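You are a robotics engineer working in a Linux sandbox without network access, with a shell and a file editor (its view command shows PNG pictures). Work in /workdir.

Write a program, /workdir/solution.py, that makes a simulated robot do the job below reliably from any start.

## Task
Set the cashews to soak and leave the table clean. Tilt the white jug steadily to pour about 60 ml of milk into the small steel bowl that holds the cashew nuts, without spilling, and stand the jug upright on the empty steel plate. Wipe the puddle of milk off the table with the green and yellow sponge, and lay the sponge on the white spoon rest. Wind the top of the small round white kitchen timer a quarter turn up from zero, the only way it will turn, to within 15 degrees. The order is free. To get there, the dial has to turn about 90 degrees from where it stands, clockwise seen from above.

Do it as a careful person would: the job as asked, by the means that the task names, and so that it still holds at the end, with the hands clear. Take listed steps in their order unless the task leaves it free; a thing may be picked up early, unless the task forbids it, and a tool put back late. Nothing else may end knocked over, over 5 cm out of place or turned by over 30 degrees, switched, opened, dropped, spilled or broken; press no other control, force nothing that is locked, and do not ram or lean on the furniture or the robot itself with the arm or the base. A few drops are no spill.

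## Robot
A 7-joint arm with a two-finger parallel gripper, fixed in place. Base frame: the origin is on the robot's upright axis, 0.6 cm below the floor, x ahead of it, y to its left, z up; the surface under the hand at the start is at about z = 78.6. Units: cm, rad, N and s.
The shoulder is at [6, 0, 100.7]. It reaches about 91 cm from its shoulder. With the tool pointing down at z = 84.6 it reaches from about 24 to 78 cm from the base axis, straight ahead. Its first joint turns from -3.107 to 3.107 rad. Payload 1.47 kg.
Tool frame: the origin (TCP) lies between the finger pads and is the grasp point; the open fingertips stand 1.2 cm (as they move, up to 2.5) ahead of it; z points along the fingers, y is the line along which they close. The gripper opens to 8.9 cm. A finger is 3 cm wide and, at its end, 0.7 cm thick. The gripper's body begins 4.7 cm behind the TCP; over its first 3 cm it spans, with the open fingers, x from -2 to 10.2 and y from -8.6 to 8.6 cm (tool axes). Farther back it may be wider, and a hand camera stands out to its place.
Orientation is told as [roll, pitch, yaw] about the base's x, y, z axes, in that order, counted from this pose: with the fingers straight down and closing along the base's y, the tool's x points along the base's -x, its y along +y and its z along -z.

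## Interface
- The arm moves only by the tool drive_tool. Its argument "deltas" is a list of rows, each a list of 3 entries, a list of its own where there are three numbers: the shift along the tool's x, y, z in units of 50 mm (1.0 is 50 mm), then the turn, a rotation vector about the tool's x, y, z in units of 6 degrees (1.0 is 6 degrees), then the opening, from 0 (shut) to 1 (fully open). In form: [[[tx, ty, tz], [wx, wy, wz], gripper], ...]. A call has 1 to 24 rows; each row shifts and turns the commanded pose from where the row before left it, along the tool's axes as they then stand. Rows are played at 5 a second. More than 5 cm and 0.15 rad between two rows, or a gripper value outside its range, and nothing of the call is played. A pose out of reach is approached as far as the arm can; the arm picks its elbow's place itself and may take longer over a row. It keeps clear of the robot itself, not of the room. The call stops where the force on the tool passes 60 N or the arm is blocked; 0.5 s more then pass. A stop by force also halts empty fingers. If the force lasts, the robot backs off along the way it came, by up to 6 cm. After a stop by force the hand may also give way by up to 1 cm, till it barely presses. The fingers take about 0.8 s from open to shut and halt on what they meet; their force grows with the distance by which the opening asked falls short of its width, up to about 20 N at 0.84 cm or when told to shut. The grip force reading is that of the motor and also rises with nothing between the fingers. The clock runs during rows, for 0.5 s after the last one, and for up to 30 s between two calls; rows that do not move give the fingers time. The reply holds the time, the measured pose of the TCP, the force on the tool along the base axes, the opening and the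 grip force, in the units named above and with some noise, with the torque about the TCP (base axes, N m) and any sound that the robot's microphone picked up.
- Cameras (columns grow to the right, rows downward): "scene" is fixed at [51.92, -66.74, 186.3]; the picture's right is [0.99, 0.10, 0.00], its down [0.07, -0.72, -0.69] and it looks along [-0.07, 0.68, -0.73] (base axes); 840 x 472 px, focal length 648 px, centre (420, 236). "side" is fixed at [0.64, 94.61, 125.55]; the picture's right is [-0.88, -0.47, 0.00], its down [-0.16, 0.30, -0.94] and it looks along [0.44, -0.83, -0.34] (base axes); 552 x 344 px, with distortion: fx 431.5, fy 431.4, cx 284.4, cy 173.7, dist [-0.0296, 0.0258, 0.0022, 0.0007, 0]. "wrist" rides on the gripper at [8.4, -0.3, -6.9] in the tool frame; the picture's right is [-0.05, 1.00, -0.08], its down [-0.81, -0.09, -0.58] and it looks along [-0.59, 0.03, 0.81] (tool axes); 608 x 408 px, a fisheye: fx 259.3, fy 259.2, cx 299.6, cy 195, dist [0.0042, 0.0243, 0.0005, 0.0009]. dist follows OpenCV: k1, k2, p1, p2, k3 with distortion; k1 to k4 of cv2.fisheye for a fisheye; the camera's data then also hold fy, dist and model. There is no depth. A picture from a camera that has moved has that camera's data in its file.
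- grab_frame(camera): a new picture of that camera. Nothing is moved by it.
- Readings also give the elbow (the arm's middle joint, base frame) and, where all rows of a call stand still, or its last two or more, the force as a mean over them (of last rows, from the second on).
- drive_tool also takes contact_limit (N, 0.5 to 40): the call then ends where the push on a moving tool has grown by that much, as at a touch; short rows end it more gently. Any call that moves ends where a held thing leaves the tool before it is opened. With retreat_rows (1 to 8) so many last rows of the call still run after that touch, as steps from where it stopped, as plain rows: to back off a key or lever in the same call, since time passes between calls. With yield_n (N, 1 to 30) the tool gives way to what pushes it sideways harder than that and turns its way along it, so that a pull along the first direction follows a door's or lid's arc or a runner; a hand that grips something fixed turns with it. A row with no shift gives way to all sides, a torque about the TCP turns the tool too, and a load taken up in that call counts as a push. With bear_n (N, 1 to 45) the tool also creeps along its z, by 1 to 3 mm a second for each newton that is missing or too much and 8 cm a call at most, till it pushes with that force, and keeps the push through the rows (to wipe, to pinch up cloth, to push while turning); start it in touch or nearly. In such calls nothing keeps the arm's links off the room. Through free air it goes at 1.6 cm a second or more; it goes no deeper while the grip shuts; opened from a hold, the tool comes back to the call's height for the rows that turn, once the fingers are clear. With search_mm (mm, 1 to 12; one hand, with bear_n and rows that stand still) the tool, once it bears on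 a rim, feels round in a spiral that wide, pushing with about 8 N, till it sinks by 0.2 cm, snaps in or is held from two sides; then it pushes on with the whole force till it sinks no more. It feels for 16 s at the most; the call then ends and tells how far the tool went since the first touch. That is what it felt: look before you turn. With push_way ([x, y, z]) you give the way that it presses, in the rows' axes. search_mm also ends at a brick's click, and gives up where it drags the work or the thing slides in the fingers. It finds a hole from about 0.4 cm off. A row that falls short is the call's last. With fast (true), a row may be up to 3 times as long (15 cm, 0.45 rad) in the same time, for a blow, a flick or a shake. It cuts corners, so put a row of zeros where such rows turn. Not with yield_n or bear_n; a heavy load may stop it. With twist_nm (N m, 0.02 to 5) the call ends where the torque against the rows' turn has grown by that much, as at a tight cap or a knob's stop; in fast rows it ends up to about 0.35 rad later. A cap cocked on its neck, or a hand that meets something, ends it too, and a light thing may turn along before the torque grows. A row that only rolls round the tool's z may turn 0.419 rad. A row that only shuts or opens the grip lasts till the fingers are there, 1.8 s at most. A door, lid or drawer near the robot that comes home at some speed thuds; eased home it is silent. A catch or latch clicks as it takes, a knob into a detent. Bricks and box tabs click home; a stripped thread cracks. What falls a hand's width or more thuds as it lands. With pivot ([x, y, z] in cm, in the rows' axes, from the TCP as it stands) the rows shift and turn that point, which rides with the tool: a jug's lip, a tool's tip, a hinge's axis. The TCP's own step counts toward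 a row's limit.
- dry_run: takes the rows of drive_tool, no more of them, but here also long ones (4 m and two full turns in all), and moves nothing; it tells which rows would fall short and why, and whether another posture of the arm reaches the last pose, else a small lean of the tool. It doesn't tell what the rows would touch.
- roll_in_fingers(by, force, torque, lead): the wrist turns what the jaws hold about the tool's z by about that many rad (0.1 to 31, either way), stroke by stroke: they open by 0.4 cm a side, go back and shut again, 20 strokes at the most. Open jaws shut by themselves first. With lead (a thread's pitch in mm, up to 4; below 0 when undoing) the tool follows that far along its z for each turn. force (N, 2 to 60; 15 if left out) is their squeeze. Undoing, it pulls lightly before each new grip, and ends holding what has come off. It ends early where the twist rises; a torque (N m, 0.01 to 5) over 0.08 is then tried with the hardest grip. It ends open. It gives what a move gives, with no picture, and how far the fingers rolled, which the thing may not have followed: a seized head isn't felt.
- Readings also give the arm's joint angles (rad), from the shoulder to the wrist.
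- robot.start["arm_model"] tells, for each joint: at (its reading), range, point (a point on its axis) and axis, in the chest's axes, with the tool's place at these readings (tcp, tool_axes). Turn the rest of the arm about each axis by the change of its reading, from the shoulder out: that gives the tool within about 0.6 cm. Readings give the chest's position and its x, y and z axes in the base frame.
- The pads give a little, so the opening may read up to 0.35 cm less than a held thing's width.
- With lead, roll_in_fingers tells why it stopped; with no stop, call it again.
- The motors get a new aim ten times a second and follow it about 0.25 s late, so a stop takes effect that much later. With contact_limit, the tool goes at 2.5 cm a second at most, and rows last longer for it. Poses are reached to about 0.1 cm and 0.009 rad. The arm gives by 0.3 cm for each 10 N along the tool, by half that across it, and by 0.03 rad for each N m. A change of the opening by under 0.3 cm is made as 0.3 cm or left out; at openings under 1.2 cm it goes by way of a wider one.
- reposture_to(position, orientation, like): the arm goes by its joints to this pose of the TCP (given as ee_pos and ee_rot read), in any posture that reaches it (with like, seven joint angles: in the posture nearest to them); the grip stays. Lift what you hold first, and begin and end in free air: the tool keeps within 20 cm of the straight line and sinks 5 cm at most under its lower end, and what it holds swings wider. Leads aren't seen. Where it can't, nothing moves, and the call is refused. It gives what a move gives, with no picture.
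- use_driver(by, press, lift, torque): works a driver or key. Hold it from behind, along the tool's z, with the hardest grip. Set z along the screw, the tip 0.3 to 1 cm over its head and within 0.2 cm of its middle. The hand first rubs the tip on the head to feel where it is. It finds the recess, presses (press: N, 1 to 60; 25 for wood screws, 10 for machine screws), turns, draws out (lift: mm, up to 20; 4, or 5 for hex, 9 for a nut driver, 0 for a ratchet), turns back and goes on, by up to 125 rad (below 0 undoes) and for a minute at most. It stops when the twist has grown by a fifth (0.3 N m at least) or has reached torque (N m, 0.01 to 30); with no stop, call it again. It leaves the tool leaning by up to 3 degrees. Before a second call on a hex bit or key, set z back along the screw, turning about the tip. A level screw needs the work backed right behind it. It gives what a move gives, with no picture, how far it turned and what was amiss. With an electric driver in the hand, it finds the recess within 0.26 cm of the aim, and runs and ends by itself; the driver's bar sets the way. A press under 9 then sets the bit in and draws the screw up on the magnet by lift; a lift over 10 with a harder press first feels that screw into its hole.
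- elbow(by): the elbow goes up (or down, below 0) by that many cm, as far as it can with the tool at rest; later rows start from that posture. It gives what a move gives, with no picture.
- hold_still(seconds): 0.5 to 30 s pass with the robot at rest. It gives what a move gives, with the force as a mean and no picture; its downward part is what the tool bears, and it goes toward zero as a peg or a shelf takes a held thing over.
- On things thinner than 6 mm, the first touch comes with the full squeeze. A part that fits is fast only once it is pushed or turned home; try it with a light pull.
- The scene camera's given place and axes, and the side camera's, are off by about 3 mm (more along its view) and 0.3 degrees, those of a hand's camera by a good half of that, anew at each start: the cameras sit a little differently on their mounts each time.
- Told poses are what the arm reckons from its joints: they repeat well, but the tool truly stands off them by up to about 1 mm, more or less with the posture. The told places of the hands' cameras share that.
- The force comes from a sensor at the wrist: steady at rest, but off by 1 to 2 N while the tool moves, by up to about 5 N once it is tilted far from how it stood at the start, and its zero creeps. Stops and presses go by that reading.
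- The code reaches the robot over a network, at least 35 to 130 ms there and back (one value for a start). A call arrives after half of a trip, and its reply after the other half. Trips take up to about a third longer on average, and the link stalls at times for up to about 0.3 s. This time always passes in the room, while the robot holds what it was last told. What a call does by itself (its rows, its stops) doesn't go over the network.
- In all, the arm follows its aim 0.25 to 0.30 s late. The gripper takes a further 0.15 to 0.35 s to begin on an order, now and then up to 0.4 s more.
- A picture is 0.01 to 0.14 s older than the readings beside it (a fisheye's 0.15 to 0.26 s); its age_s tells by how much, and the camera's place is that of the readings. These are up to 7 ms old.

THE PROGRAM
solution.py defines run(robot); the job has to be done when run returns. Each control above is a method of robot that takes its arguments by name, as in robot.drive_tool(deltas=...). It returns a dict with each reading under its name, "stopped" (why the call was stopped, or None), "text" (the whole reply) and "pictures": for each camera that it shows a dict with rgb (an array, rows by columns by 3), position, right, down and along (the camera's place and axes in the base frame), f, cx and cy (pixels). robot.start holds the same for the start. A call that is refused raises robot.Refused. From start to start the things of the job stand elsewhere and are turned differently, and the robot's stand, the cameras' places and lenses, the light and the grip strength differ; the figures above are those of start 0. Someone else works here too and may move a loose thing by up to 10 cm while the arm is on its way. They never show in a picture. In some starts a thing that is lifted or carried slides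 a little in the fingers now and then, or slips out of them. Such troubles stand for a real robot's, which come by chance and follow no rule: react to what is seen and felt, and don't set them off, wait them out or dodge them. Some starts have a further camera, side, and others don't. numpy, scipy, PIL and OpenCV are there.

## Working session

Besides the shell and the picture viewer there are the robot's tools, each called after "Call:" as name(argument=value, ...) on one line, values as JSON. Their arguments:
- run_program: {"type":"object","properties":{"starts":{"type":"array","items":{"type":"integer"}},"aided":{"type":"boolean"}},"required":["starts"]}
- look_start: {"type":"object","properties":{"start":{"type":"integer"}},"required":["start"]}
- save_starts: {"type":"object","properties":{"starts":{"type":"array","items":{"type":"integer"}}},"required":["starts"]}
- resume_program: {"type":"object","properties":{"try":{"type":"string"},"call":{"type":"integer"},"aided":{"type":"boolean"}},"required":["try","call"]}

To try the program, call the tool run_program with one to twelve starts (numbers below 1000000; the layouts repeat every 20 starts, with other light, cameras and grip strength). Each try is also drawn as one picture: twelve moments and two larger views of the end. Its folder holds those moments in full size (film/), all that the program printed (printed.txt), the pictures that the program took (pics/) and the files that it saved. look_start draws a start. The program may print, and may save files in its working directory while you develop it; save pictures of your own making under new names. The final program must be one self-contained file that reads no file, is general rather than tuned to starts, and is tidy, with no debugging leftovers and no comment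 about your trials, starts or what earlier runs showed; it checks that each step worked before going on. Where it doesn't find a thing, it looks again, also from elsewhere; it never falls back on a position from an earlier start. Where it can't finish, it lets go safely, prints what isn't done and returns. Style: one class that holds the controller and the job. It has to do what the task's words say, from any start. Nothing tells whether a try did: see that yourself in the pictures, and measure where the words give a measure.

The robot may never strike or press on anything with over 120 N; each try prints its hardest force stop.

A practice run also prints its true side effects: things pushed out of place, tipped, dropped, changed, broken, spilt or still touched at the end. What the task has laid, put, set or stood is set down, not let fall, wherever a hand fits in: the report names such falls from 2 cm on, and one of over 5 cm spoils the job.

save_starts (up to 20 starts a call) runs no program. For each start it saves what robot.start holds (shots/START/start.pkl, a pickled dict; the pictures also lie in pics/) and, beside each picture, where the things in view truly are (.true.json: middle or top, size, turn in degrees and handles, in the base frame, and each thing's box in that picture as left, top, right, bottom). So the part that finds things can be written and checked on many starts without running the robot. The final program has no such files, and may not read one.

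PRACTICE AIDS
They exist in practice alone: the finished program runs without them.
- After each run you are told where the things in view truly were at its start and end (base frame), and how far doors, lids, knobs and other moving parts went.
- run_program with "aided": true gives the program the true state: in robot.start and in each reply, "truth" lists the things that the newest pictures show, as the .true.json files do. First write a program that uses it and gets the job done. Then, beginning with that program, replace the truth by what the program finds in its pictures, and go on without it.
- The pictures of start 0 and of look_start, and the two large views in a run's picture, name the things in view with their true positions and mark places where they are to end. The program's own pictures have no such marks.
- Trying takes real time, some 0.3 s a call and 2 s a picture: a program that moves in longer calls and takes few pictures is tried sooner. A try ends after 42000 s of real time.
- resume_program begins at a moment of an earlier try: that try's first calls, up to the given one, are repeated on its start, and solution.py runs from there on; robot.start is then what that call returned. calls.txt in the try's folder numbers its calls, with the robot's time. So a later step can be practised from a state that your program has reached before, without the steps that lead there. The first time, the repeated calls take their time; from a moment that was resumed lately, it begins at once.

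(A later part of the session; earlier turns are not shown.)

```bash
cd /workdir/dev; cat p1_vision.py; cat dbg.py; cat tt.py; cat ed.py
```

```text
# ---------------------------------------------------------------- pictures

def project(view, points):
    """Pixels of points; what lies behind the camera falls outside the picture."""
    local = (np.asarray(points, np.float32) - np.float32(view.eye)) @ np.float32(view.axes)
    x, y, z = local[..., 0], local[..., 1], local[..., 2]
    k = view.dist
    if view.fisheye:
        across = np.hypot(x, y) + 1e-6
        angle = np.minimum(np.arctan2(across, z), 1.6)
        sq = angle * angle
        gain = angle * (1 + sq * (k[0] + sq * (k[1] + sq * (k[2] + sq * k[3])))) / across
        u, v = x * gain, y * gain
    else:
        z = np.maximum(z, 0.7 * np.hypot(x, y) + 1e-6)
        x, y = x / z, y / z
        sq = x * x + y * y
        gain = 1 + sq * (k[0] + sq * (k[1] + sq * k[4]))
        u = x * gain + 2 * k[2] * x * y + k[3] * (sq + 2 * x * x)
        v = y * gain + 2 * k[3] * x * y + k[2] * (sq + 2 * y * y)
    return np.stack([view.fx * u + view.cx, view.fy * v + view.cy], -1)


def sample(image, pixels):
    """Interpolated values of an image; zero outside of it."""
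    flat = np.asarray(pixels, np.float32).reshape(-1, 2)
    width = min(len(flat), 4096)
    table = np.pad(flat, ((0, -len(flat) % width), (0, 0))).reshape(-1, width, 2)
    values = cv2.remap(image, table, None, cv2.INTER_LINEAR).reshape((-1,) + image.shape[2:])
    return values[:len(flat)].reshape(pixels.shape[:-1] + image.shape[2:])


def blur(image, sigma):
    return cv2.GaussianBlur(image, (0, 0), sigma)


def ramp(value, zero, one):
    return np.clip((value - zero) / (one - zero), 0, 1)


def shadow_of(view, solids):
    """Mask of the pixels that convex solids cover."""
    mask = np.zeros(view.rgb.shape[:2], np.uint8)
    for solid in solids:
        cv2.fillConvexPoly(mask, cv2.convexHull(np.int32(np.round(project(view, solid)))), 1)
    return mask


def edge_field(log):
    """Strength and direction of edges as a doubled angle, so that either polarity counts alike."""
    layers = np.dstack([blur(log.mean(2), 0.8), blur(log[..., ::2] - log[..., 1:2], 1.3) * 0.8])
    gx, gy = (cv2.Scharr(layers, -1, dx, 1 - dx) / 32 for dx in (1, 0))
    xx, yy, xy = (gx * gx).sum(2), (gy * gy).sum(2), (gx * gy).sum(2)
    norm = np.sqrt(xx + yy + 1e-9) * (np.sqrt(blur(xx + yy, 2.5)) + 0.015) * 1.25
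    return np.dstack([(xx - yy) / norm, 2 * xy / norm])


def tone_maps(view):
    """How well each pixel fits each tone, measured against the colour of its surroundings."""
    small = view.rgb[::8, ::8].copy()
    hidden = view.clear[::8, ::8] < view.clear[::8, ::8].max()
    small[hidden] = np.median(small[~hidden], axis=0)
    around = cv2.resize(cv2.medianBlur(small, 41 if view.fisheye else 25), view.rgb.shape[1::-1])
    red, green, blue = np.moveaxis(blur(view.log, 1.0) - np.log(np.float32(around) + 10), 2, 0)
    light, warm, leaf = (red + green + blue) / 3, (red + green) / 2 - blue, green - np.maximum(red, blue)
    neutral = ramp(np.maximum(np.abs(warm), 2 * np.abs(red - green)), 0.45, 0.25)
    grey = blur(view.log.mean(2), 1.0)
    rough = blur(np.abs(grey - blur(grey, 2.0)), 1.5)
    return {"any": 1.0,
            "green": ramp(leaf, 0.05, 0.2),
            "yellow": ramp(warm, 0.25, 0.5) * ramp(leaf, 0.15, 0.05),
            "nutty": ramp(warm, 0.03, 0.2) * ramp(warm, 0.9, 0.6),
            "white": ramp(light, -0.1, 0.15) * neutral,
            "pale": ramp(light, -0.9, -0.5) * neutral,
            "plain": ramp(rough, 0.009, 0.002) * ramp(light, -0.7, -0.4) * neutral}


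def make_view(picture, screens=(), shift=0.0):
    """A picture prepared for matching. screens: solids that hide part of it; shift corrects its place."""
    view = SimpleNamespace(
        rgb=np.ascontiguousarray(picture["rgb"], np.uint8), eye=np.array(picture["position"], float) + shift,
        axes=np.array([picture["right"], picture["down"], picture["along"]], float).T,
        fx=float(picture["f"]), fy=float(picture.get("fy", picture["f"])),
        cx=float(picture["cx"]), cy=float(picture["cy"]), fisheye=picture.get("model") == "fisheye",
        dist=[float(k) for k in picture.get("dist", [0] * 5)])
    hidden = shadow_of(view, screens)
    if view.fisheye:
        hidden |= cv2.morphologyEx(np.uint8(blur(view.rgb, 1).max(2) < 4), cv2.MORPH_OPEN, np.ones((9, 9)))
    view.clear = np.float32(1 - cv2.dilate(hidden, np.ones((7, 7))))
    view.log = np.log(np.float32(view.rgb) + 10)
    edges = edge_field(view.log) * view.clear[..., None]
    view.sharp = np.dstack([edges, view.clear])
    view.broad = np.dstack([1.8 * blur(edges, 2.2), view.clear])
    view.tones = {name: np.uint8(255 * np.dstack([tone * view.clear, view.clear]))
                  for name, tone in tone_maps(view).items()}
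    return view


def reframed(view, origin, axes):
    """The same view, told in another frame."""
    return SimpleNamespace(**{**vars(view), "eye": (view.eye - origin) @ axes, "axes": axes.T @ view.axes})


# ---------------------------------------------------------------- matching

def strokes(lines, spacing):
    """Cuts lines into short strokes: an array of (start, end)."""
    cut = [line(corners, spacing) for corners in lines]
    return np.concatenate([np.stack([points[:-1], points[1:]], 1) for points in cut])


def outline(form, place, view):
    """The strokes that a thing shows to a camera: its lines and its silhouette."""
    parts = [strokes(form.lines, 0.5)]
    if form.belts:
        belt = strokes(form.belts, 0.15)
        points = placed(belt.mean(1), place)
        parts.append(belt[((points - place[:3]) * (view.eye - points))[:, :2].sum(1) > 0])
    if form.solids:
        solids = [placed(solid, place) for solid in form.solids]
        hulls = [cv2.convexHull(project(view, solid), returnPoints=False)[:, 0] for solid in solids]
        rim = strokes([solid[np.r_[hull, hull[0]]] for solid, hull in zip(form.solids, hulls)], 0.4)
        inside = cv2.erode(shadow_of(view, solids), np.ones((5, 5)))
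        parts.append(rim[sample(inside, project(view, placed(rim.mean(1), place))) == 0])
    return np.concatenate(parts)


def edge_score(views, outlines, places, broad=False):
    """How well edges run along the strokes that are in sight."""
    total, seen = 0.0, 0.0
    for view, marks in zip(views, outlines):
        a, b = (project(view, placed(marks[:, end], places)) for end in (0, 1))
        cosine, sine, clear = np.moveaxis(sample(view.broad if broad else view.sharp, (a + b) / 2), -1, 0)
        dx, dy = np.moveaxis(b - a, -1, 0)
        support = (cosine * (dy * dy - dx * dx) - sine * 2 * dx * dy) / (dx * dx + dy * dy + 1e-9)
        total, seen = total + support.mean(-1), seen + clear.mean(-1)
    return total / np.maximum(seen, 0.1 + 0.3 * len(views))


def tone_score(views, form, places):
    sums = sum(sample(view.tones[form.tone], project(view, placed(form.patch, places))).mean(-2) for view in views)
    return 0.3 + 0.7 * (sums[..., 0] + 5) / (sums[..., 1] + 10)


def in_sight(form, place, view):
    """The share of a thing's lines that a view can show."""
    return sample(view.clear, project(view, placed(strokes(form.lines, 1.0)[:, 0], place))).mean()


def best_of(fits):
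    return max(fits, key=lambda fit: fit[1])


def refine(form, place, views, freedom=ON_TABLE):
    """Climbs to the best fit near a place. Returns the place and its score."""
    freedom = [way for way in freedom if len(form.yaws) > 1 or not way[3]]
    ways = np.array(list(product((0, -1, 1), repeat=len(freedom)))) @ freedom
    for step, broad in ((0.4, True), (0.2, True), (0.12, False), (0.04, False)):
        outlines = [outline(form, place, view) for view in views]
        for _ in range(6):
            scores = edge_score(views, outlines, place + step * ways, broad)
            place = place + step * ways[scores.argmax()]
            if scores.argmax() == 0:
                break
    return place, float(scores.max() * tone_score(views, form, place))


def search(form, spots, views, count=5):
    """The best few fits of a thing among spots, best first, as (place, score)."""
    def rough_score(places, lines, spacing):
        marks = [strokes(lines, spacing)] * len(views)
        return np.concatenate([(edge_score(views, marks, batch, True) + 0.05) * tone_score(views, form, batch)
                               for batch in np.array_split(places, len(places) // 1000 + 1)])

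    def all_turns(spots, yaws):
        return (np.pad(spots, ((0, 0), (0, 3)))[:, None] + np.outer(yaws, YAW)).reshape(-1, 6)

    if len(spots) * len(form.yaws) > 15000:
        trials = [all_turns(spots, [yaw]) for yaw in form.yaws[::len(form.yaws) // 4 + 1]]
        promise = np.max([rough_score(trial, form.lines[:1], 2.0) * tone_score(views, form, trial)
                          for trial in trials], 0)
        spots = spots[np.argsort(promise)[-15000 // len(form.yaws):]]
    places = all_turns(spots, form.yaws)
    scores = rough_score(places, form.lines, 1.0)
    fits = []
    for _ in range(count):
        best = places[scores.argmax()]
        scores[apart(places, best) < 1.5] = -1
        fit = refine(form, best, views)
        if len(form.yaws) > 1:
            turns = all_turns(grid_around(fit[0], 0.45, 0.2), np.radians(range(0, 360, 4)))
            other = refine(form, turns[rough_score(turns, form.lines, 0.7).argmax()], views)
            fit = best_of([fit, other])
        fits.append(fit)
    return sorted(fits, key=lambda fit: -fit[1])


def triangulate(form, place, views):
    """The best fit near a place whose height is only roughly known."""
    spots = np.vstack([grid_around(place + rise * UP, 2.6, 0.5) for rise in np.arange(-2.4, 2.5, 0.4)])
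    return refine(form, search(form, spots, views, 1)[0][0], views, ANY_HEIGHT)


# ---------------------------------------------------------------- readings

def unrolled(view, place, radii, angles, heights):
    """Log colours of a round wall, by height and angle, and where they are in sight."""
    wall = np.stack(np.broadcast_arrays(radii * np.cos(angles), radii * np.sin(angles), heights[:, None]), -1)
    pixels = project(view, placed(wall.reshape(-1, 3), place)).reshape(len(heights), len(angles), 2)
    return sample(view.log, pixels), sample(view.clear, pixels) > 0.99


def milk_level(views, jug):
    """Height of the milk line: there the far wall gives way to a lighter, warmer surface."""
    heights, angles = np.arange(3.5, 9.2, 0.04), np.pi + np.linspace(-1.0, 1.0, 90)
    radii = jug_bore(angles, heights[:, None])
    evidence = []
    for view in views:
        place, _ = refine(SHAPES["jug"], jug, [view], ANY_HEIGHT)
        colours, clear = unrolled(view, place, radii, angles, heights)
        eye = (view.eye - place[:3]) @ axes_of(place)
        share = ((JUG_HEIGHT - heights) / (eye[2] - heights))[:, None]
        at_mouth = (1 - share) * radii * np.exp(1j * angles) + share * complex(*eye[:2])
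        clear &= np.abs(at_mouth) < jug_bore(np.angle(at_mouth), JUG_HEIGHT) - 0.7
        milky = np.float32(colours @ (1.3, 1.3, -1.6))
        rise = np.tanh(np.gradient(blur(milky, 9) - blur(milky, 2), axis=0) / 0.015)
        evidence.append((rise * clear).sum(1) / np.maximum(clear.sum(1), 45))
    return np.median(heights[np.argmax([*evidence, sum(evidence)], 1)])


def index_mark(view, timer):
    """Bearing of the red mark on the timer's base, or None if it does not face the camera."""
    angles = bearing(view.eye - timer[:3]) + np.radians(np.arange(-46, 47))
    colours, clear = unrolled(view, turned(timer, 0), TIMER_RADIUS, angles, np.arange(2.5, 3.2, 0.1))
    red = ((colours @ (1, -0.5, -0.5)) * clear).mean(0)
    red = np.convolve(red - np.median(red), np.ones(3) / 3, "same")
    return angles[red.argmax()] if red.max() > 0.12 and 5 < red.argmax() < len(red) - 6 else None


def dial_reading(view, timer, mark):
    """How far the dial has gone past a numeral at the mark. The numerals stand NUMERAL_STEP apart."""
    angles = bearing(view.eye - timer[:3]) + np.radians(np.arange(-48, 49))
    colours, _ = unrolled(view, turned(timer, 0), TIMER_RADIUS, angles, np.arange(4.45, 4.9, 0.05))
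    grey = blur(colours.mean(-1), 0.7)
    ink = (cv2.morphologyEx(grey, cv2.MORPH_CLOSE, np.ones((1, 21))) - grey).mean(0)
    readings = np.arange(0, NUMERAL_STEP, 0.01)
    numerals = ramp(np.abs(wrap(angles - mark + readings[:, None], NUMERAL_STEP)), 0.2, 0.04)
    return readings[(numerals @ (ink - np.median(ink))).argmax()]


def trace_puddle(views, centre):
    """The closed shore around a spot: a smooth line along which it gets darker outwards.
    Returns its points and how much it looks like the edge of a puddle."""
    radii, rays = np.arange(1.0, 9.0, 0.1), ring(1, 0, 48)[:-1]
    points = centre[:3] + radii[:, None] * rays[:, None]
    fall, seen = 0.0, 0.0
    for view in views:
        pixels = project(view, points)
        grey = sample(view.log, pixels).mean(-1)
        clear = cv2.erode(sample(view.clear, pixels), np.ones((1, 9))) > 0.99
        fall = fall - np.gradient(cv2.GaussianBlur(grey, (7, 1), 1.0), axis=1) * clear
        seen = seen + clear
    gain = np.tanh(fall / np.maximum(seen, 1) / 0.015)
    bend = 6.0 * (radii[:, None] - radii) ** 2 / radii * 2
    total, choices = np.zeros(len(radii)), []
    for row in np.tile(gain, (3, 1)):
        choices.append((total - bend).argmax(1))
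        total = row + (total - bend).max(1)
    path = [total.argmax()]
    for choice in choices[:0:-1]:
        path.append(choice[path[-1]])
    path = np.array(path[::-1][len(rays):2 * len(rays)])
    inside = radii < radii[path, None] - 0.7
    shore = np.sort(gain[np.arange(len(rays)), path])[:len(rays) * 2 // 3]
    return points[np.arange(len(rays)), path], shore.mean() - 2 * (np.abs(gain) * inside).sum() / (inside.sum() + 1)


def milk_left(view, shore):
    """Points of milk on and near the place of a puddle: smooth patches with a dark border."""
    pitch = 0.06
    ticks = np.arange(-10, 10, pitch)
    points = np.stack(np.meshgrid(ticks, ticks, [0.0]), -1)[:, :, 0] + shore.mean(0)
    pixels = project(view, points)
    grey, clear = sample(view.log, pixels).mean(-1), cv2.erode(sample(view.clear, pixels), np.ones((15, 15))) > 0.99
    dark = (blur(grey, 6) - blur(grey, 1.3)) * clear
    probe = cv2.getStructuringElement(cv2.MORPH_ELLIPSE, (11, 11))
    count, cores = cv2.connectedComponents(cv2.erode(np.uint8((dark < 0.01) & clear), probe))
    darkest, wet = cv2.dilate(dark, probe), np.zeros(grey.shape, bool)
    for index in range(1, count):
        patch = cv2.dilate(np.uint8(cores == index), probe)
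        border = darkest[patch > cv2.erode(patch, None, borderValue=0)]
        near = apart(points[patch > 0].mean(0), shore).min() < 3.5 or patch[len(ticks) // 2, len(ticks) // 2]
        if near and np.percentile(border, 25) * (patch.sum() * pitch ** 2) ** 0.1 > 0.048:
            wet |= patch > 0
    return points[wet]


# ---------------------------------------------------------------- the milk

def jug_cells(size=0.1):
    """x and z of the small cubes that fill the jug, and the volume of one."""
    across = np.arange(size / 2 - 4, 4, size)
    x, y, z = np.meshgrid(across, across, np.arange(JUG_FLOOR + size / 2, JUG_HEIGHT, size))
    inside = np.hypot(x, y) < jug_bore(np.arctan2(y, x), z)
    return x[inside], z[inside], size ** 3


def milk_volume(level):
    _, z, cell = jug_cells()
    return cell * ramp(level - z, -0.05, 0.05).sum()


def tilt_that_keeps(volume):
    """The tilt at which the jug stops pouring with this much milk left in it."""
    x, z, cell = jug_cells()
    tilts = np.radians(np.arange(90, 0, -2))
    ahead = x + JUG_LIP - JUG_THICKNESS / 2
    kept = [cell * ((z - JUG_HEIGHT) * np.cos(tilt) + ahead * np.sin(tilt) < LIP_HEAD).sum() for tilt in tilts]
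    return np.interp(volume, kept, tilts)


def pouring_place(bowl, yaw, tilt):
    """The jug at a tilt. Upright it is beside the bowl; as it tilts, its lip comes near the
    bowl's middle, as low as its belly allows over the rim."""
    offset, gap = (np.interp(tilt, (0, 0.42, 0.7), sizes) for sizes in ((6.5, 1.2, 1.2), (CARRY_GAP, 2.2, 1.6)))
    jug = bringing(JUG_HEIGHT * UP - JUG_LIP * AHEAD, turned(bowl + offset * heading(yaw), yaw, tilt))
    front = placed(line([(-radius, 0, z) for z, radius in JUG_WALL], 0.05), jug)
    ground = bowl[2] + BOWL_HEIGHT * ramp(apart(front, bowl), BOWL_RADIUS + 2.2, BOWL_RADIUS + 0.3)
    return jug + (ground + gap - front[:, 2]).max() * UP




# ======================= dev only
import pickle, traceback, time
LOG=[]; SHOTS=[]
def log(*a):
    LOG.append(' '.join(str(np.round(np.float64(x),2).tolist()) if isinstance(x,(np.ndarray,float,np.floating)) else str(x) for x in a))
class Dev(Cook):
    T={}
    def tr(self,reply):
        tr=reply.get('truth'); now={}
        for t in ((tr['things'] if isinstance(tr,dict) else tr) if tr else []):
            o=self.T.get(t['name'])
            if o and t['name'] not in('cashew','plantain slice') and apart(o['centre'],t['centre'])>(1.2 if t['name'] in('dial','kitchen timer') else .6) and not (getattr(self,'held',None) and self.held.name in t['name']):
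                log('  !!MOVED',t['name'],o['centre'],t['centre'],o.get('yaw'),t.get('yaw'),'hand',self.pose)
            self.T[t['name']]=now[t['name']]=t
        return now
    def note(self,reply):
        self.reply=reply
        if reply.get('stopped') and 'as much as was asked' not in reply['stopped']: log('  !!stopped',reply['stopped'],reply['ee_pos'],reply['contact_force'],reply['opening'],reply['grip_force'])
        if reply.get('sound'): log('  sound',reply['sound'])
        r=super().note(reply); self.tr(reply)
        return r
    def picture(self,camera):
        self.note(self.robot.hold_still(seconds=0.5))
        o=self.robot.grab_frame(camera=camera); now=self.tr(o); p=o['pictures'][camera]
        q=dict(p); q['rgb']=cv2.imencode('.png',p['rgb'])[1]; q['tool']=(self.pose[:3],self.axes*HAND_TO_TOOL); q['pose']=self.pose; q['opening']=self.opening; q['truth']=dict(self.T); q['now']=now
        q['tag']=len(SHOTS); q['by']=[f.name for f in traceback.extract_stack() if hasattr(Cook,f.name)][2:-1]; q['shift']=self.camera_shift[camera].copy(); q['places']={k:v.copy() for k,v in self.places.items()}; q['puddle']=self.puddle; q['table']=self.table
        q['held']=self.held and dict(vars(self.held)); q['joints']=self.joints; SHOTS.append(q)
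        return p
    def follow(self,poses,**k):
        super().follow(poses,**k); e=self.pose-poses[-1]; e[3]=wrap(e[3])
        if np.abs(e*(1,1,1,15,15,15)).max()>.45 and not 0<self.wound: log('  off',e,self.joints,k,self.reply['contact_force'])
        if (np.minimum(self.joints-self.arm.low,self.arm.high-self.joints)<.08).any(): log('  limit',self.joints)
    def inhand(self):
        t=self.T.get({'jug':'milk jug'}.get(self.held.name,self.held.name)) if self.held else None
        return ('true-est',np.array(t['centre'])-placed([[1.83,0,5] if self.held.name=='jug' else [0,0,1.58]],self.held_place())[0],t.get('tilt'),'est',np.degrees(self.held_place()[4:]),'fit',getattr(self,'lastfit',None)) if t else ('fit',getattr(self,'lastfit',None))
    def fit_in_hand(self):
        self.lastfit=super().fit_in_hand(); return self.lastfit
    def track(self,name,views):
        r=super().track(name,views); self.sc=refine(self.shapes[name],self.places[name],views)[1]; self.cam='w' if views[0].fisheye else 'S'; return r
def traced(name):
    f=getattr(Dev,name)
    def g(self,*a,**k):
        args=[x for x in a if isinstance(x,(str,float,int))]
        try: r=f(self,*a,**k)
        except (RuntimeError,LookupError) as e: log(self.reply['clock'],name,*args,'!!RAISED',repr(e)); raise
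        except Exception as e: log(self.reply['clock'],name,*args,'!!BUG',traceback.format_exc()); raise
        x=[]
        if name=='first_look': x=[sorted(set(GOOD_FIT)-set(self.places)),self.puddle is None,self.table]
        if name=='track': x=[self.places.get(a[0])[:4],self.sc,self.cam]
        if name in('check_hold','lift'): x=[self.held.place,'op',self.opening,self.reply['grip_force'],*self.inhand()]
        if name in('touch_down',): x=[self.pose[2]-self.table,self.reply['contact_force'],self.opening,self.reply['grip_force']]
        if name=='align_scene_camera': x=['milk',self.milk,'table',self.table,self.T.get('steel serving plate',{}).get('foot_top_z'),self.camera_shift['scene']]
        if name=='carry': x=[self.pose-self.table*UP,'q',self.joints]
        if name=='read_dial': x=[np.degrees(self.wound),'true',self.T.get('dial',{}).get('now'),self.T.get('kitchen timer',{}).get('yaw'),self.T.get('dial',{}).get('centre')]
        if name=='grip_jug': x=[self.pose[2]-self.table,self.opening,self.grip_force,self.reply['contact_force']]
        log(self.reply['clock'],'#%d'%(len(SHOTS)-1),name,*args,'->',r if isinstance(r,(float,np.floating,bool,np.bool_)) else '',*x)
        return r
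    g.__name__=name; setattr(Dev,name,g)
for n in 'first_look seek_puddle track check_hold lift touch_down align_scene_camera bring_jug_to_bowl carry pour_milk soak_cashews stand_jug find_puddle rub_puddle wipe_puddle lay_sponge read_dial grip_jug turn_dial wind_timer withdraw recover'.split():
    if hasattr(Dev,n): traced(n)
def run(robot):
    try: Dev(robot).work()
    finally:
        open('log.txt','w').write('\n'.join(LOG)+'\n'); pickle.dump(SHOTS,open('shots.pkl','wb'))
from common import *
import time
exec(open('/workdir/dev/p0_head.py').read()+open('/workdir/dev/p1_vision.py').read()+open('/workdir/dev/p2_arm.py').read())
def mk(p,shift=np.zeros(3)):
    t,R=p['tool']; F=R*HAND_TO_TOOL
    return make_view(p,[s@F.T+t for s in hand_solids(p['opening'])],F@shift if p.get('model')=='fisheye' else 0)
def tp(T):
    P={k:np.r_[v,0,0] for k,v in poses(T).items()}
    if 'rest' in P: r=P.pop('rest'); P['spoon rest']=r+5.1*heading(r[3])
    if 'yellow bowl' in T: P['yellow bowl']=np.r_[T['yellow bowl']['centre'][:2],P['jug'][2],0,0,0]
    return P
def calib(D):
    V=[reframed(make_view(D[k]),D[k]['tool'][0],D[k]['tool'][1]*HAND_TO_TOOL) for k in ('survey0','survey1','survey2')]
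    p,s=refine(pads_shape(),np.zeros(6),V,ANY_HEIGHT); return -p[:3]
def draw(v,form,place,im=None,k=1,col=(255,0,0)):
    im=big(v.rgb,k).copy() if im is None else im
    for u in project(v,placed(outline(form,place,v).mean(1),place)): cv2.circle(im,tuple(np.int32((u+.5)*k)),1 if k>1 else 0,col,-1)
    return im
def shots(run):
    f=sorted(glob.glob(f'/workdir/runs/{run}/shots.pkl'))[-1]
    return list(data(f).values())
def vw(p): return mk(p,p['shift'])
def label(im,t):
    im=im.copy(); cv2.putText(im,str(t),(4,16),0,.5,(255,255,0),1); return im
def vh(p,shift=None):
    t,R=p['tool']; F=R*HAND_TO_TOOL
    return make_view(p,[x@F.T+t for x in hand_solids(p['opening'])+([placed(s,p['held']['place']) for s in SHAPES[p['held']['name']].solids] if p['held'] else [])],F@(p['shift'] if shift is None else shift))
def six(p): return np.r_[p,0][:6]
class Ed:
    def __init__(s,f): s.f='/workdir/dev/'+f; s.t=open(s.f).read()
    def __enter__(s): return s
    def __exit__(s,*a):
        if a[0] is None: open(s.f,'w').write(s.t)
    def rep(s,a,b):
        assert s.t.count(a)==1,(s.t.count(a),a); s.t=s.t.replace(a,b)
    def span(s,a,b,new):
        assert s.t.count(a)==1,(s.t.count(a),a); i=s.t.index(a); j=s.t.index(b,i+1); s.t=s.t[:i]+new+s.t[j:]
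```

```bash
cd /workdir/runs; for s in 80 70; do echo == $s; cut -c1-330 028_start$s/log.txt | grep -v -E '^\s+(File|\^|return|self|r=|place|try)' | head -50; done
```

```text
== 80
16.0 #4 seek_puddle -> 
16.0 #4 first_look ->  [] False 78.28
37.0 #5 track jug -> 0.16 [63.0, 1.6, 78.28, 3.41] 0.54 w
43.6 #6 track jug -> 0.24 [63.2, 1.64, 78.28, 3.4] 0.53 w
47.3 #8 align_scene_camera ->  milk 210.41 table 78.68 [78.6, 81.0] [0.2, 0.36, 0.0]
56.5 #9 grip_jug ->  5.89 7.16 27.6 [-0.5, -0.2, -0.3]
59.2 #10 check_hold -> False [-0.1, -0.03, -5.89, -0.19, -0.0, -0.0] op 7.16 27.7 true-est [-0.03, -0.01, -0.08] 0 est [0.02, -0.11] fit [-0.18, -0.03, -6.05, -0.19, -0.0, -0.0]
59.2 #10 lift jug ->  [-0.1, -0.03, -5.89, -0.19, -0.0, -0.0] op 7.16 27.7 true-est [-0.03, -0.01, -0.08] 0 est [0.02, -0.11] fit [-0.18, -0.03, -6.05, -0.19, -0.0, -0.0]
69.2 #11 check_hold -> True [0.02, -0.03, -12.93, -0.09, -0.0, -0.0] op 6.12 27.6 true-est [0.26, -0.14, 3.23] 28 est [0.01, 0.05] fit [0.02, -0.03, -12.93, -0.09, -0.0, -0.0]
72.9 #11 carry ->  [56.09, 4.16, 17.04, 0.83, -0.0, 0.01] q [-0.26, 0.13, 0.36, 1.92, -0.04, 1.1, -0.72]
72.9 #11 carry ->  [56.09, 4.16, 17.04, 0.83, -0.0, 0.01] q [-0.26, 0.13, 0.36, 1.92, -0.04, 1.1, -0.72]
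74.0 #12 track bowl -> 0.04 [50.12, 13.64, 78.68, 0.0] 0.55 w
78.7 #12 carry ->  [56.4, 5.37, 15.93, -0.83, -0.0, 0.01] q [-0.14, 0.14, 0.26, 1.93, -0.04, 1.07, 0.96]
79.8 check_hold !!BUG Traceback (most recent call last):
           ~^^^^^^^^^^^^^
                 ~~~~~~~~~~~~~~~~~~~^^
                   ~~~~~~~^^^^^^^^^^^^^^^^^^^^^^^^^^^^^^^^^^^^^^^^^^^^^^^^^^^^^^^^^
ValueError: max() iterable argument is empty

79.8 bring_jug_to_bowl 1.03 !!BUG Traceback (most recent call last):
           ~^^^^^^^^^^^^^
    ~~~~~~~~~~~~~~~~~~~^^
    ~~~~~~~~~~~~~~~^^
           ~^^^^^^^^^^^^^
                 ~~~~~~~~~~~~~~~~~~~^^
                   ~~~~~~~^^^^^^^^^^^^^^^^^^^^^^^^^^^^^^^^^^^^^^^^^^^^^^^^^^^^^^^^^
ValueError: max() iterable argument is empty

79.8 pour_milk !!BUG Traceback (most recent call last):
           ~^^^^^^^^^^^^^
    yaw = self.bring_jug_to_bowl(tilt)
    y=super().bring_jug_to_bowl(t); self.w0=self.weigh(); return y
           ~^^^^^^^^^^^^^
    ~~~~~~~~~~~~~~~~~~~^^
    ~~~~~~~~~~~~~~~^^
           ~^^^^^^^^^^^^^
                 ~~~~~~~~~~~~~~~~~~~^^
                   ~~~~~~~^^^^^^^^^^^^^^^^^^^^^^^^^^^^^^^^^^^^^^^^^^^^^^^^^^^^^^^^^
ValueError: max() iterable argument is empty

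79.8 soak_cashews !!BUG Traceback (most recent call last):
           ~^^^^^^^^^^^^^
    ~~~~~~~~~~~~~~^^
    super().pour_milk(); print('by weight %.0f ml'%((self.weigh()-self.w0)/.0101))
    ~~~~~~~~~~~~~~~~~^^
           ~^^^^^^^^^^^^^
    yaw = self.bring_jug_to_bowl(tilt)
    y=super().bring_jug_to_bowl(t); self.w0=self.weigh(); return y
           ~^^^^^^^^^^^^^
    ~~~~~~~~~~~~~~~~~~~^^
== 70
15.9 #4 seek_puddle -> 
15.9 #4 first_look ->  [] False 78.24
37.0 #5 track jug -> 0.13 [61.64, -7.56, 78.24, 4.04] 0.6 w
42.6 #6 track jug -> 0.04 [61.64, -7.6, 78.24, 4.04] 0.73 w
46.1 #8 align_scene_camera ->  milk 210.41 table 78.4 [78.4, 80.8] [-0.24, 0.04, 0.0]
55.1 #9 grip_jug ->  5.94 7.17 20.4 [-0.1, -0.1, 0.3]
57.7 #10 check_hold -> False [-0.03, -0.03, -5.94, -0.2, 0.0, -0.0] op 7.17 19.7 true-est [0.05, 0.09, 0.02] 0 est [-0.0, 0.0] fit [-0.03, -0.03, -5.98, -0.19, 0.0, -0.0]
57.7 #10 lift jug ->  [-0.03, -0.03, -5.94, -0.2, 0.0, -0.0] op 7.17 19.7 true-est [0.05, 0.09, 0.02] 0 est [-0.0, 0.0] fit [-0.03, -0.03, -5.98, -0.19, 0.0, -0.0]
63.0 #11 check_hold -> True [-0.83, -0.03, -12.38, -0.17, 0.0, -0.0] op 5.85 16.5 true-est [-0.29, 0.13, 1.9] 45 est [-0.27, -0.05] fit [-0.83, -0.03, -12.38, -0.17, 0.0, -0.0]
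  !!stopped stopped in row 4: the held thing left the tool; the commanded pose is now the measured one [59.07, -7.43, 93.42] [0.0, -0.2, -0.3] 5.0 0.0
64.6 carry !!RAISED RuntimeError('the jug has slipped out')
64.6 carry !!RAISED RuntimeError('the jug has slipped out')
64.6 bring_jug_to_bowl 1.03 !!RAISED RuntimeError('the jug has slipped out')
64.6 pour_milk !!RAISED RuntimeError('the jug has slipped out')
64.6 soak_cashews !!RAISED RuntimeError('the jug has slipped out')
  !!MOVED milk jug [59.5, -8.0, 82.5] [62.2, -9.5, 83.4] -43.0 -40.0 hand [59.06, -7.43, 93.38, -0.47, -0.0, 0.01]
66.8 #11 recover -> 
70.1 #12 track jug -> 2.95 [60.83, -8.43, 78.4, -0.7] 0.68 w
73.9 #13 track jug -> 0.1 [60.83, -8.47, 78.4, -0.69] 0.71 w
85.2 #15 grip_jug ->  5.98 7.17 19.6 [-0.1, -0.2, -0.1]
87.9 #16 check_hold -> False [-0.06, 0.06, -5.98, -0.2, -0.0, 0.0] op 7.17 19.7 true-est [-0.13, 0.03, 0.01] 0 est [-0.14, 0.09] fit [-0.14, 0.06, -6.02, -0.22, -0.0, 0.0]
87.9 #16 lift jug ->  [-0.06, 0.06, -5.98, -0.2, -0.0, 0.0] op 7.17 19.7 true-est [-0.13, 0.03, 0.01] 0 est [-0.14, 0.09] fit [-0.14, 0.06, -6.02, -0.22, -0.0, 0.0]
92.9 #16 carry ->  [58.89, -9.08, 10.01, 1.1, 0.0, 0.0] q [-0.38, 0.31, 0.23, 1.9, -0.08, 0.94, -1.22]
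93.9 #17 track bowl -> 0.06 [48.84, 1.16, 78.4, 0.0] 0.66 w
99.4 #17 carry ->  [52.64, -8.53, 9.01, -0.99, 0.0, -0.0] q [-0.19, 0.13, 0.01, 2.17, -0.01, 0.84, 0.82]
100.5 #18 check_hold -> False [-0.06, 0.06, -5.98, -0.2, -0.0, 0.0] op 7.17 19.4 true-est [-0.14, 0.06, 0.07] 0 est [-0.06, -0.01] fit [-0.18, 0.06, -6.06, -0.22, -0.0, 0.0]
101.8 #19 track bowl -> 0.23 [48.72, 1.36, 78.4, 0.0] 0.72 S
101.8 #19 bring_jug_to_bowl 1.03 -> -1.19
  weight -3.858 +- 0.017
130.3 #20 check_hold -> False [-0.06, 0.06, -5.98, -0.2, -0.0, 0.0] op 7.17 19.9 true-est [-0.06, 0.07, 0.03] 31 est [30.55, -0.05] fit [-0.14, 0.06, -6.02, -0.21, -0.0, 0.0]
139.6 #20 pour_milk -> 
  weight -3.237 +- 0.018
165.5 #21 check_hold -> True [-0.26, 0.06, -11.18, -0.25, -0.0, 0.0] op 6.97 20.0 true-est [0.03, 0.09, 3.57] 26 est [-0.33, -0.07] fit [-0.26, 0.06, -11.18, -0.25, -0.0, 0.0]
173.7 #21 carry ->  [72.22, 18.32, 16.61, -1.19, 0.0, -0.0] q [0.22, 0.92, 0.12, 0.73, -0.09, 1.5, 1.49]
173.7 #21 carry ->  [72.22, 18.32, 16.61, -1.19, 0.0, -0.0] q [0.22, 0.92, 0.12, 0.73, -0.09, 1.5, 1.49]
174.7 #22 track plate -> 0.12 [75.72, 18.32, 78.4, 0.0] 0.51 w
176.0 #23 check_hold -> False [-0.26, 0.06, -11.18, -0.25, -0.0, 0.0] op 6.97 19.5 true-est [-0.0, 0.1, 3.56] 26 est [0.0, 0.01] fit [-0.06, 0.06, -11.34, -0.25, -0.0, 0.0]
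183.2 touch_down !!RAISED RuntimeError('nothing was felt underneath')
183.2 stand_jug !!RAISED RuntimeError('nothing was felt underneath')
183.2 soak_cashews !!RAISED RuntimeError('nothing was felt underneath')
184.3 #24 check_hold -> False [-0.26, 0.06, -11.18, -0.25, -0.0, 0.0] op 6.97 19.9 true-est [0.09, 0.14, 3.5] 26 est [0.0, 0.01] fit [-0.06, 0.06, -11.38, -0.25, -0.0, 0.0]
192.4 #25 check_hold -> True [-0.14, 0.06, -11.66, -0.27, -0.0, 0.0] op 6.77 19.8 true-est [-0.19, 0.17, 3.51] 27 est [-0.05, 0.0] fit [-0.14, 0.06, -11.66, -0.27, -0.0, 0.0]
194.2 #25 carry ->  [60.94, -8.5, 14.71, -0.42, 0.0, -0.0] q [-0.26, 0.31, 0.12, 1.74, -0.04, 1.08, 0.3]
194.2 #25 carry ->  [60.94, -8.5, 14.71, -0.42, 0.0, -0.0] q [-0.26, 0.31, 0.12, 1.74, -0.04, 1.08, 0.3]
195.3 #26 check_hold -> False [-0.14, 0.06, -11.66, -0.27, -0.0, 0.0] op 6.77 19.9 true-est [-0.19, 0.2, 3.54] 27 est [-0.05, 0.0] fit [-0.18, 0.06, -11.7, -0.27, -0.0, 0.0]
201.7 touch_down !!RAISED RuntimeError('nothing was felt underneath')
201.7 recover !!RAISED RuntimeError('nothing was felt underneath')
209.9 #27 check_hold -> True [-0.14, 0.06, -12.18, -0.31, -0.0, 0.0] op 6.49 19.8 true-est [-0.13, 0.29, 3.4] 27 est [0.07, -0.37] fit [-0.14, 0.06, -12.18, -0.31, -0.0, 0.0]
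213.3 #28 check_hold -> True [-0.06, 0.06, -13.42, -0.38, -0.0, 0.0] op 6.26 20.3 true-est [-0.1, 0.3, 4.09] 26 est [0.17, -0.2] fit [-0.06, 0.06, -13.42, -0.38, -0.0, 0.0]
216.8 #28 carry ->  [72.18, 18.37, 18.88, -1.07, 0.0, -0.0] q [0.24, 0.98, 0.11, 0.55, -0.09, 1.62, 1.36]
```

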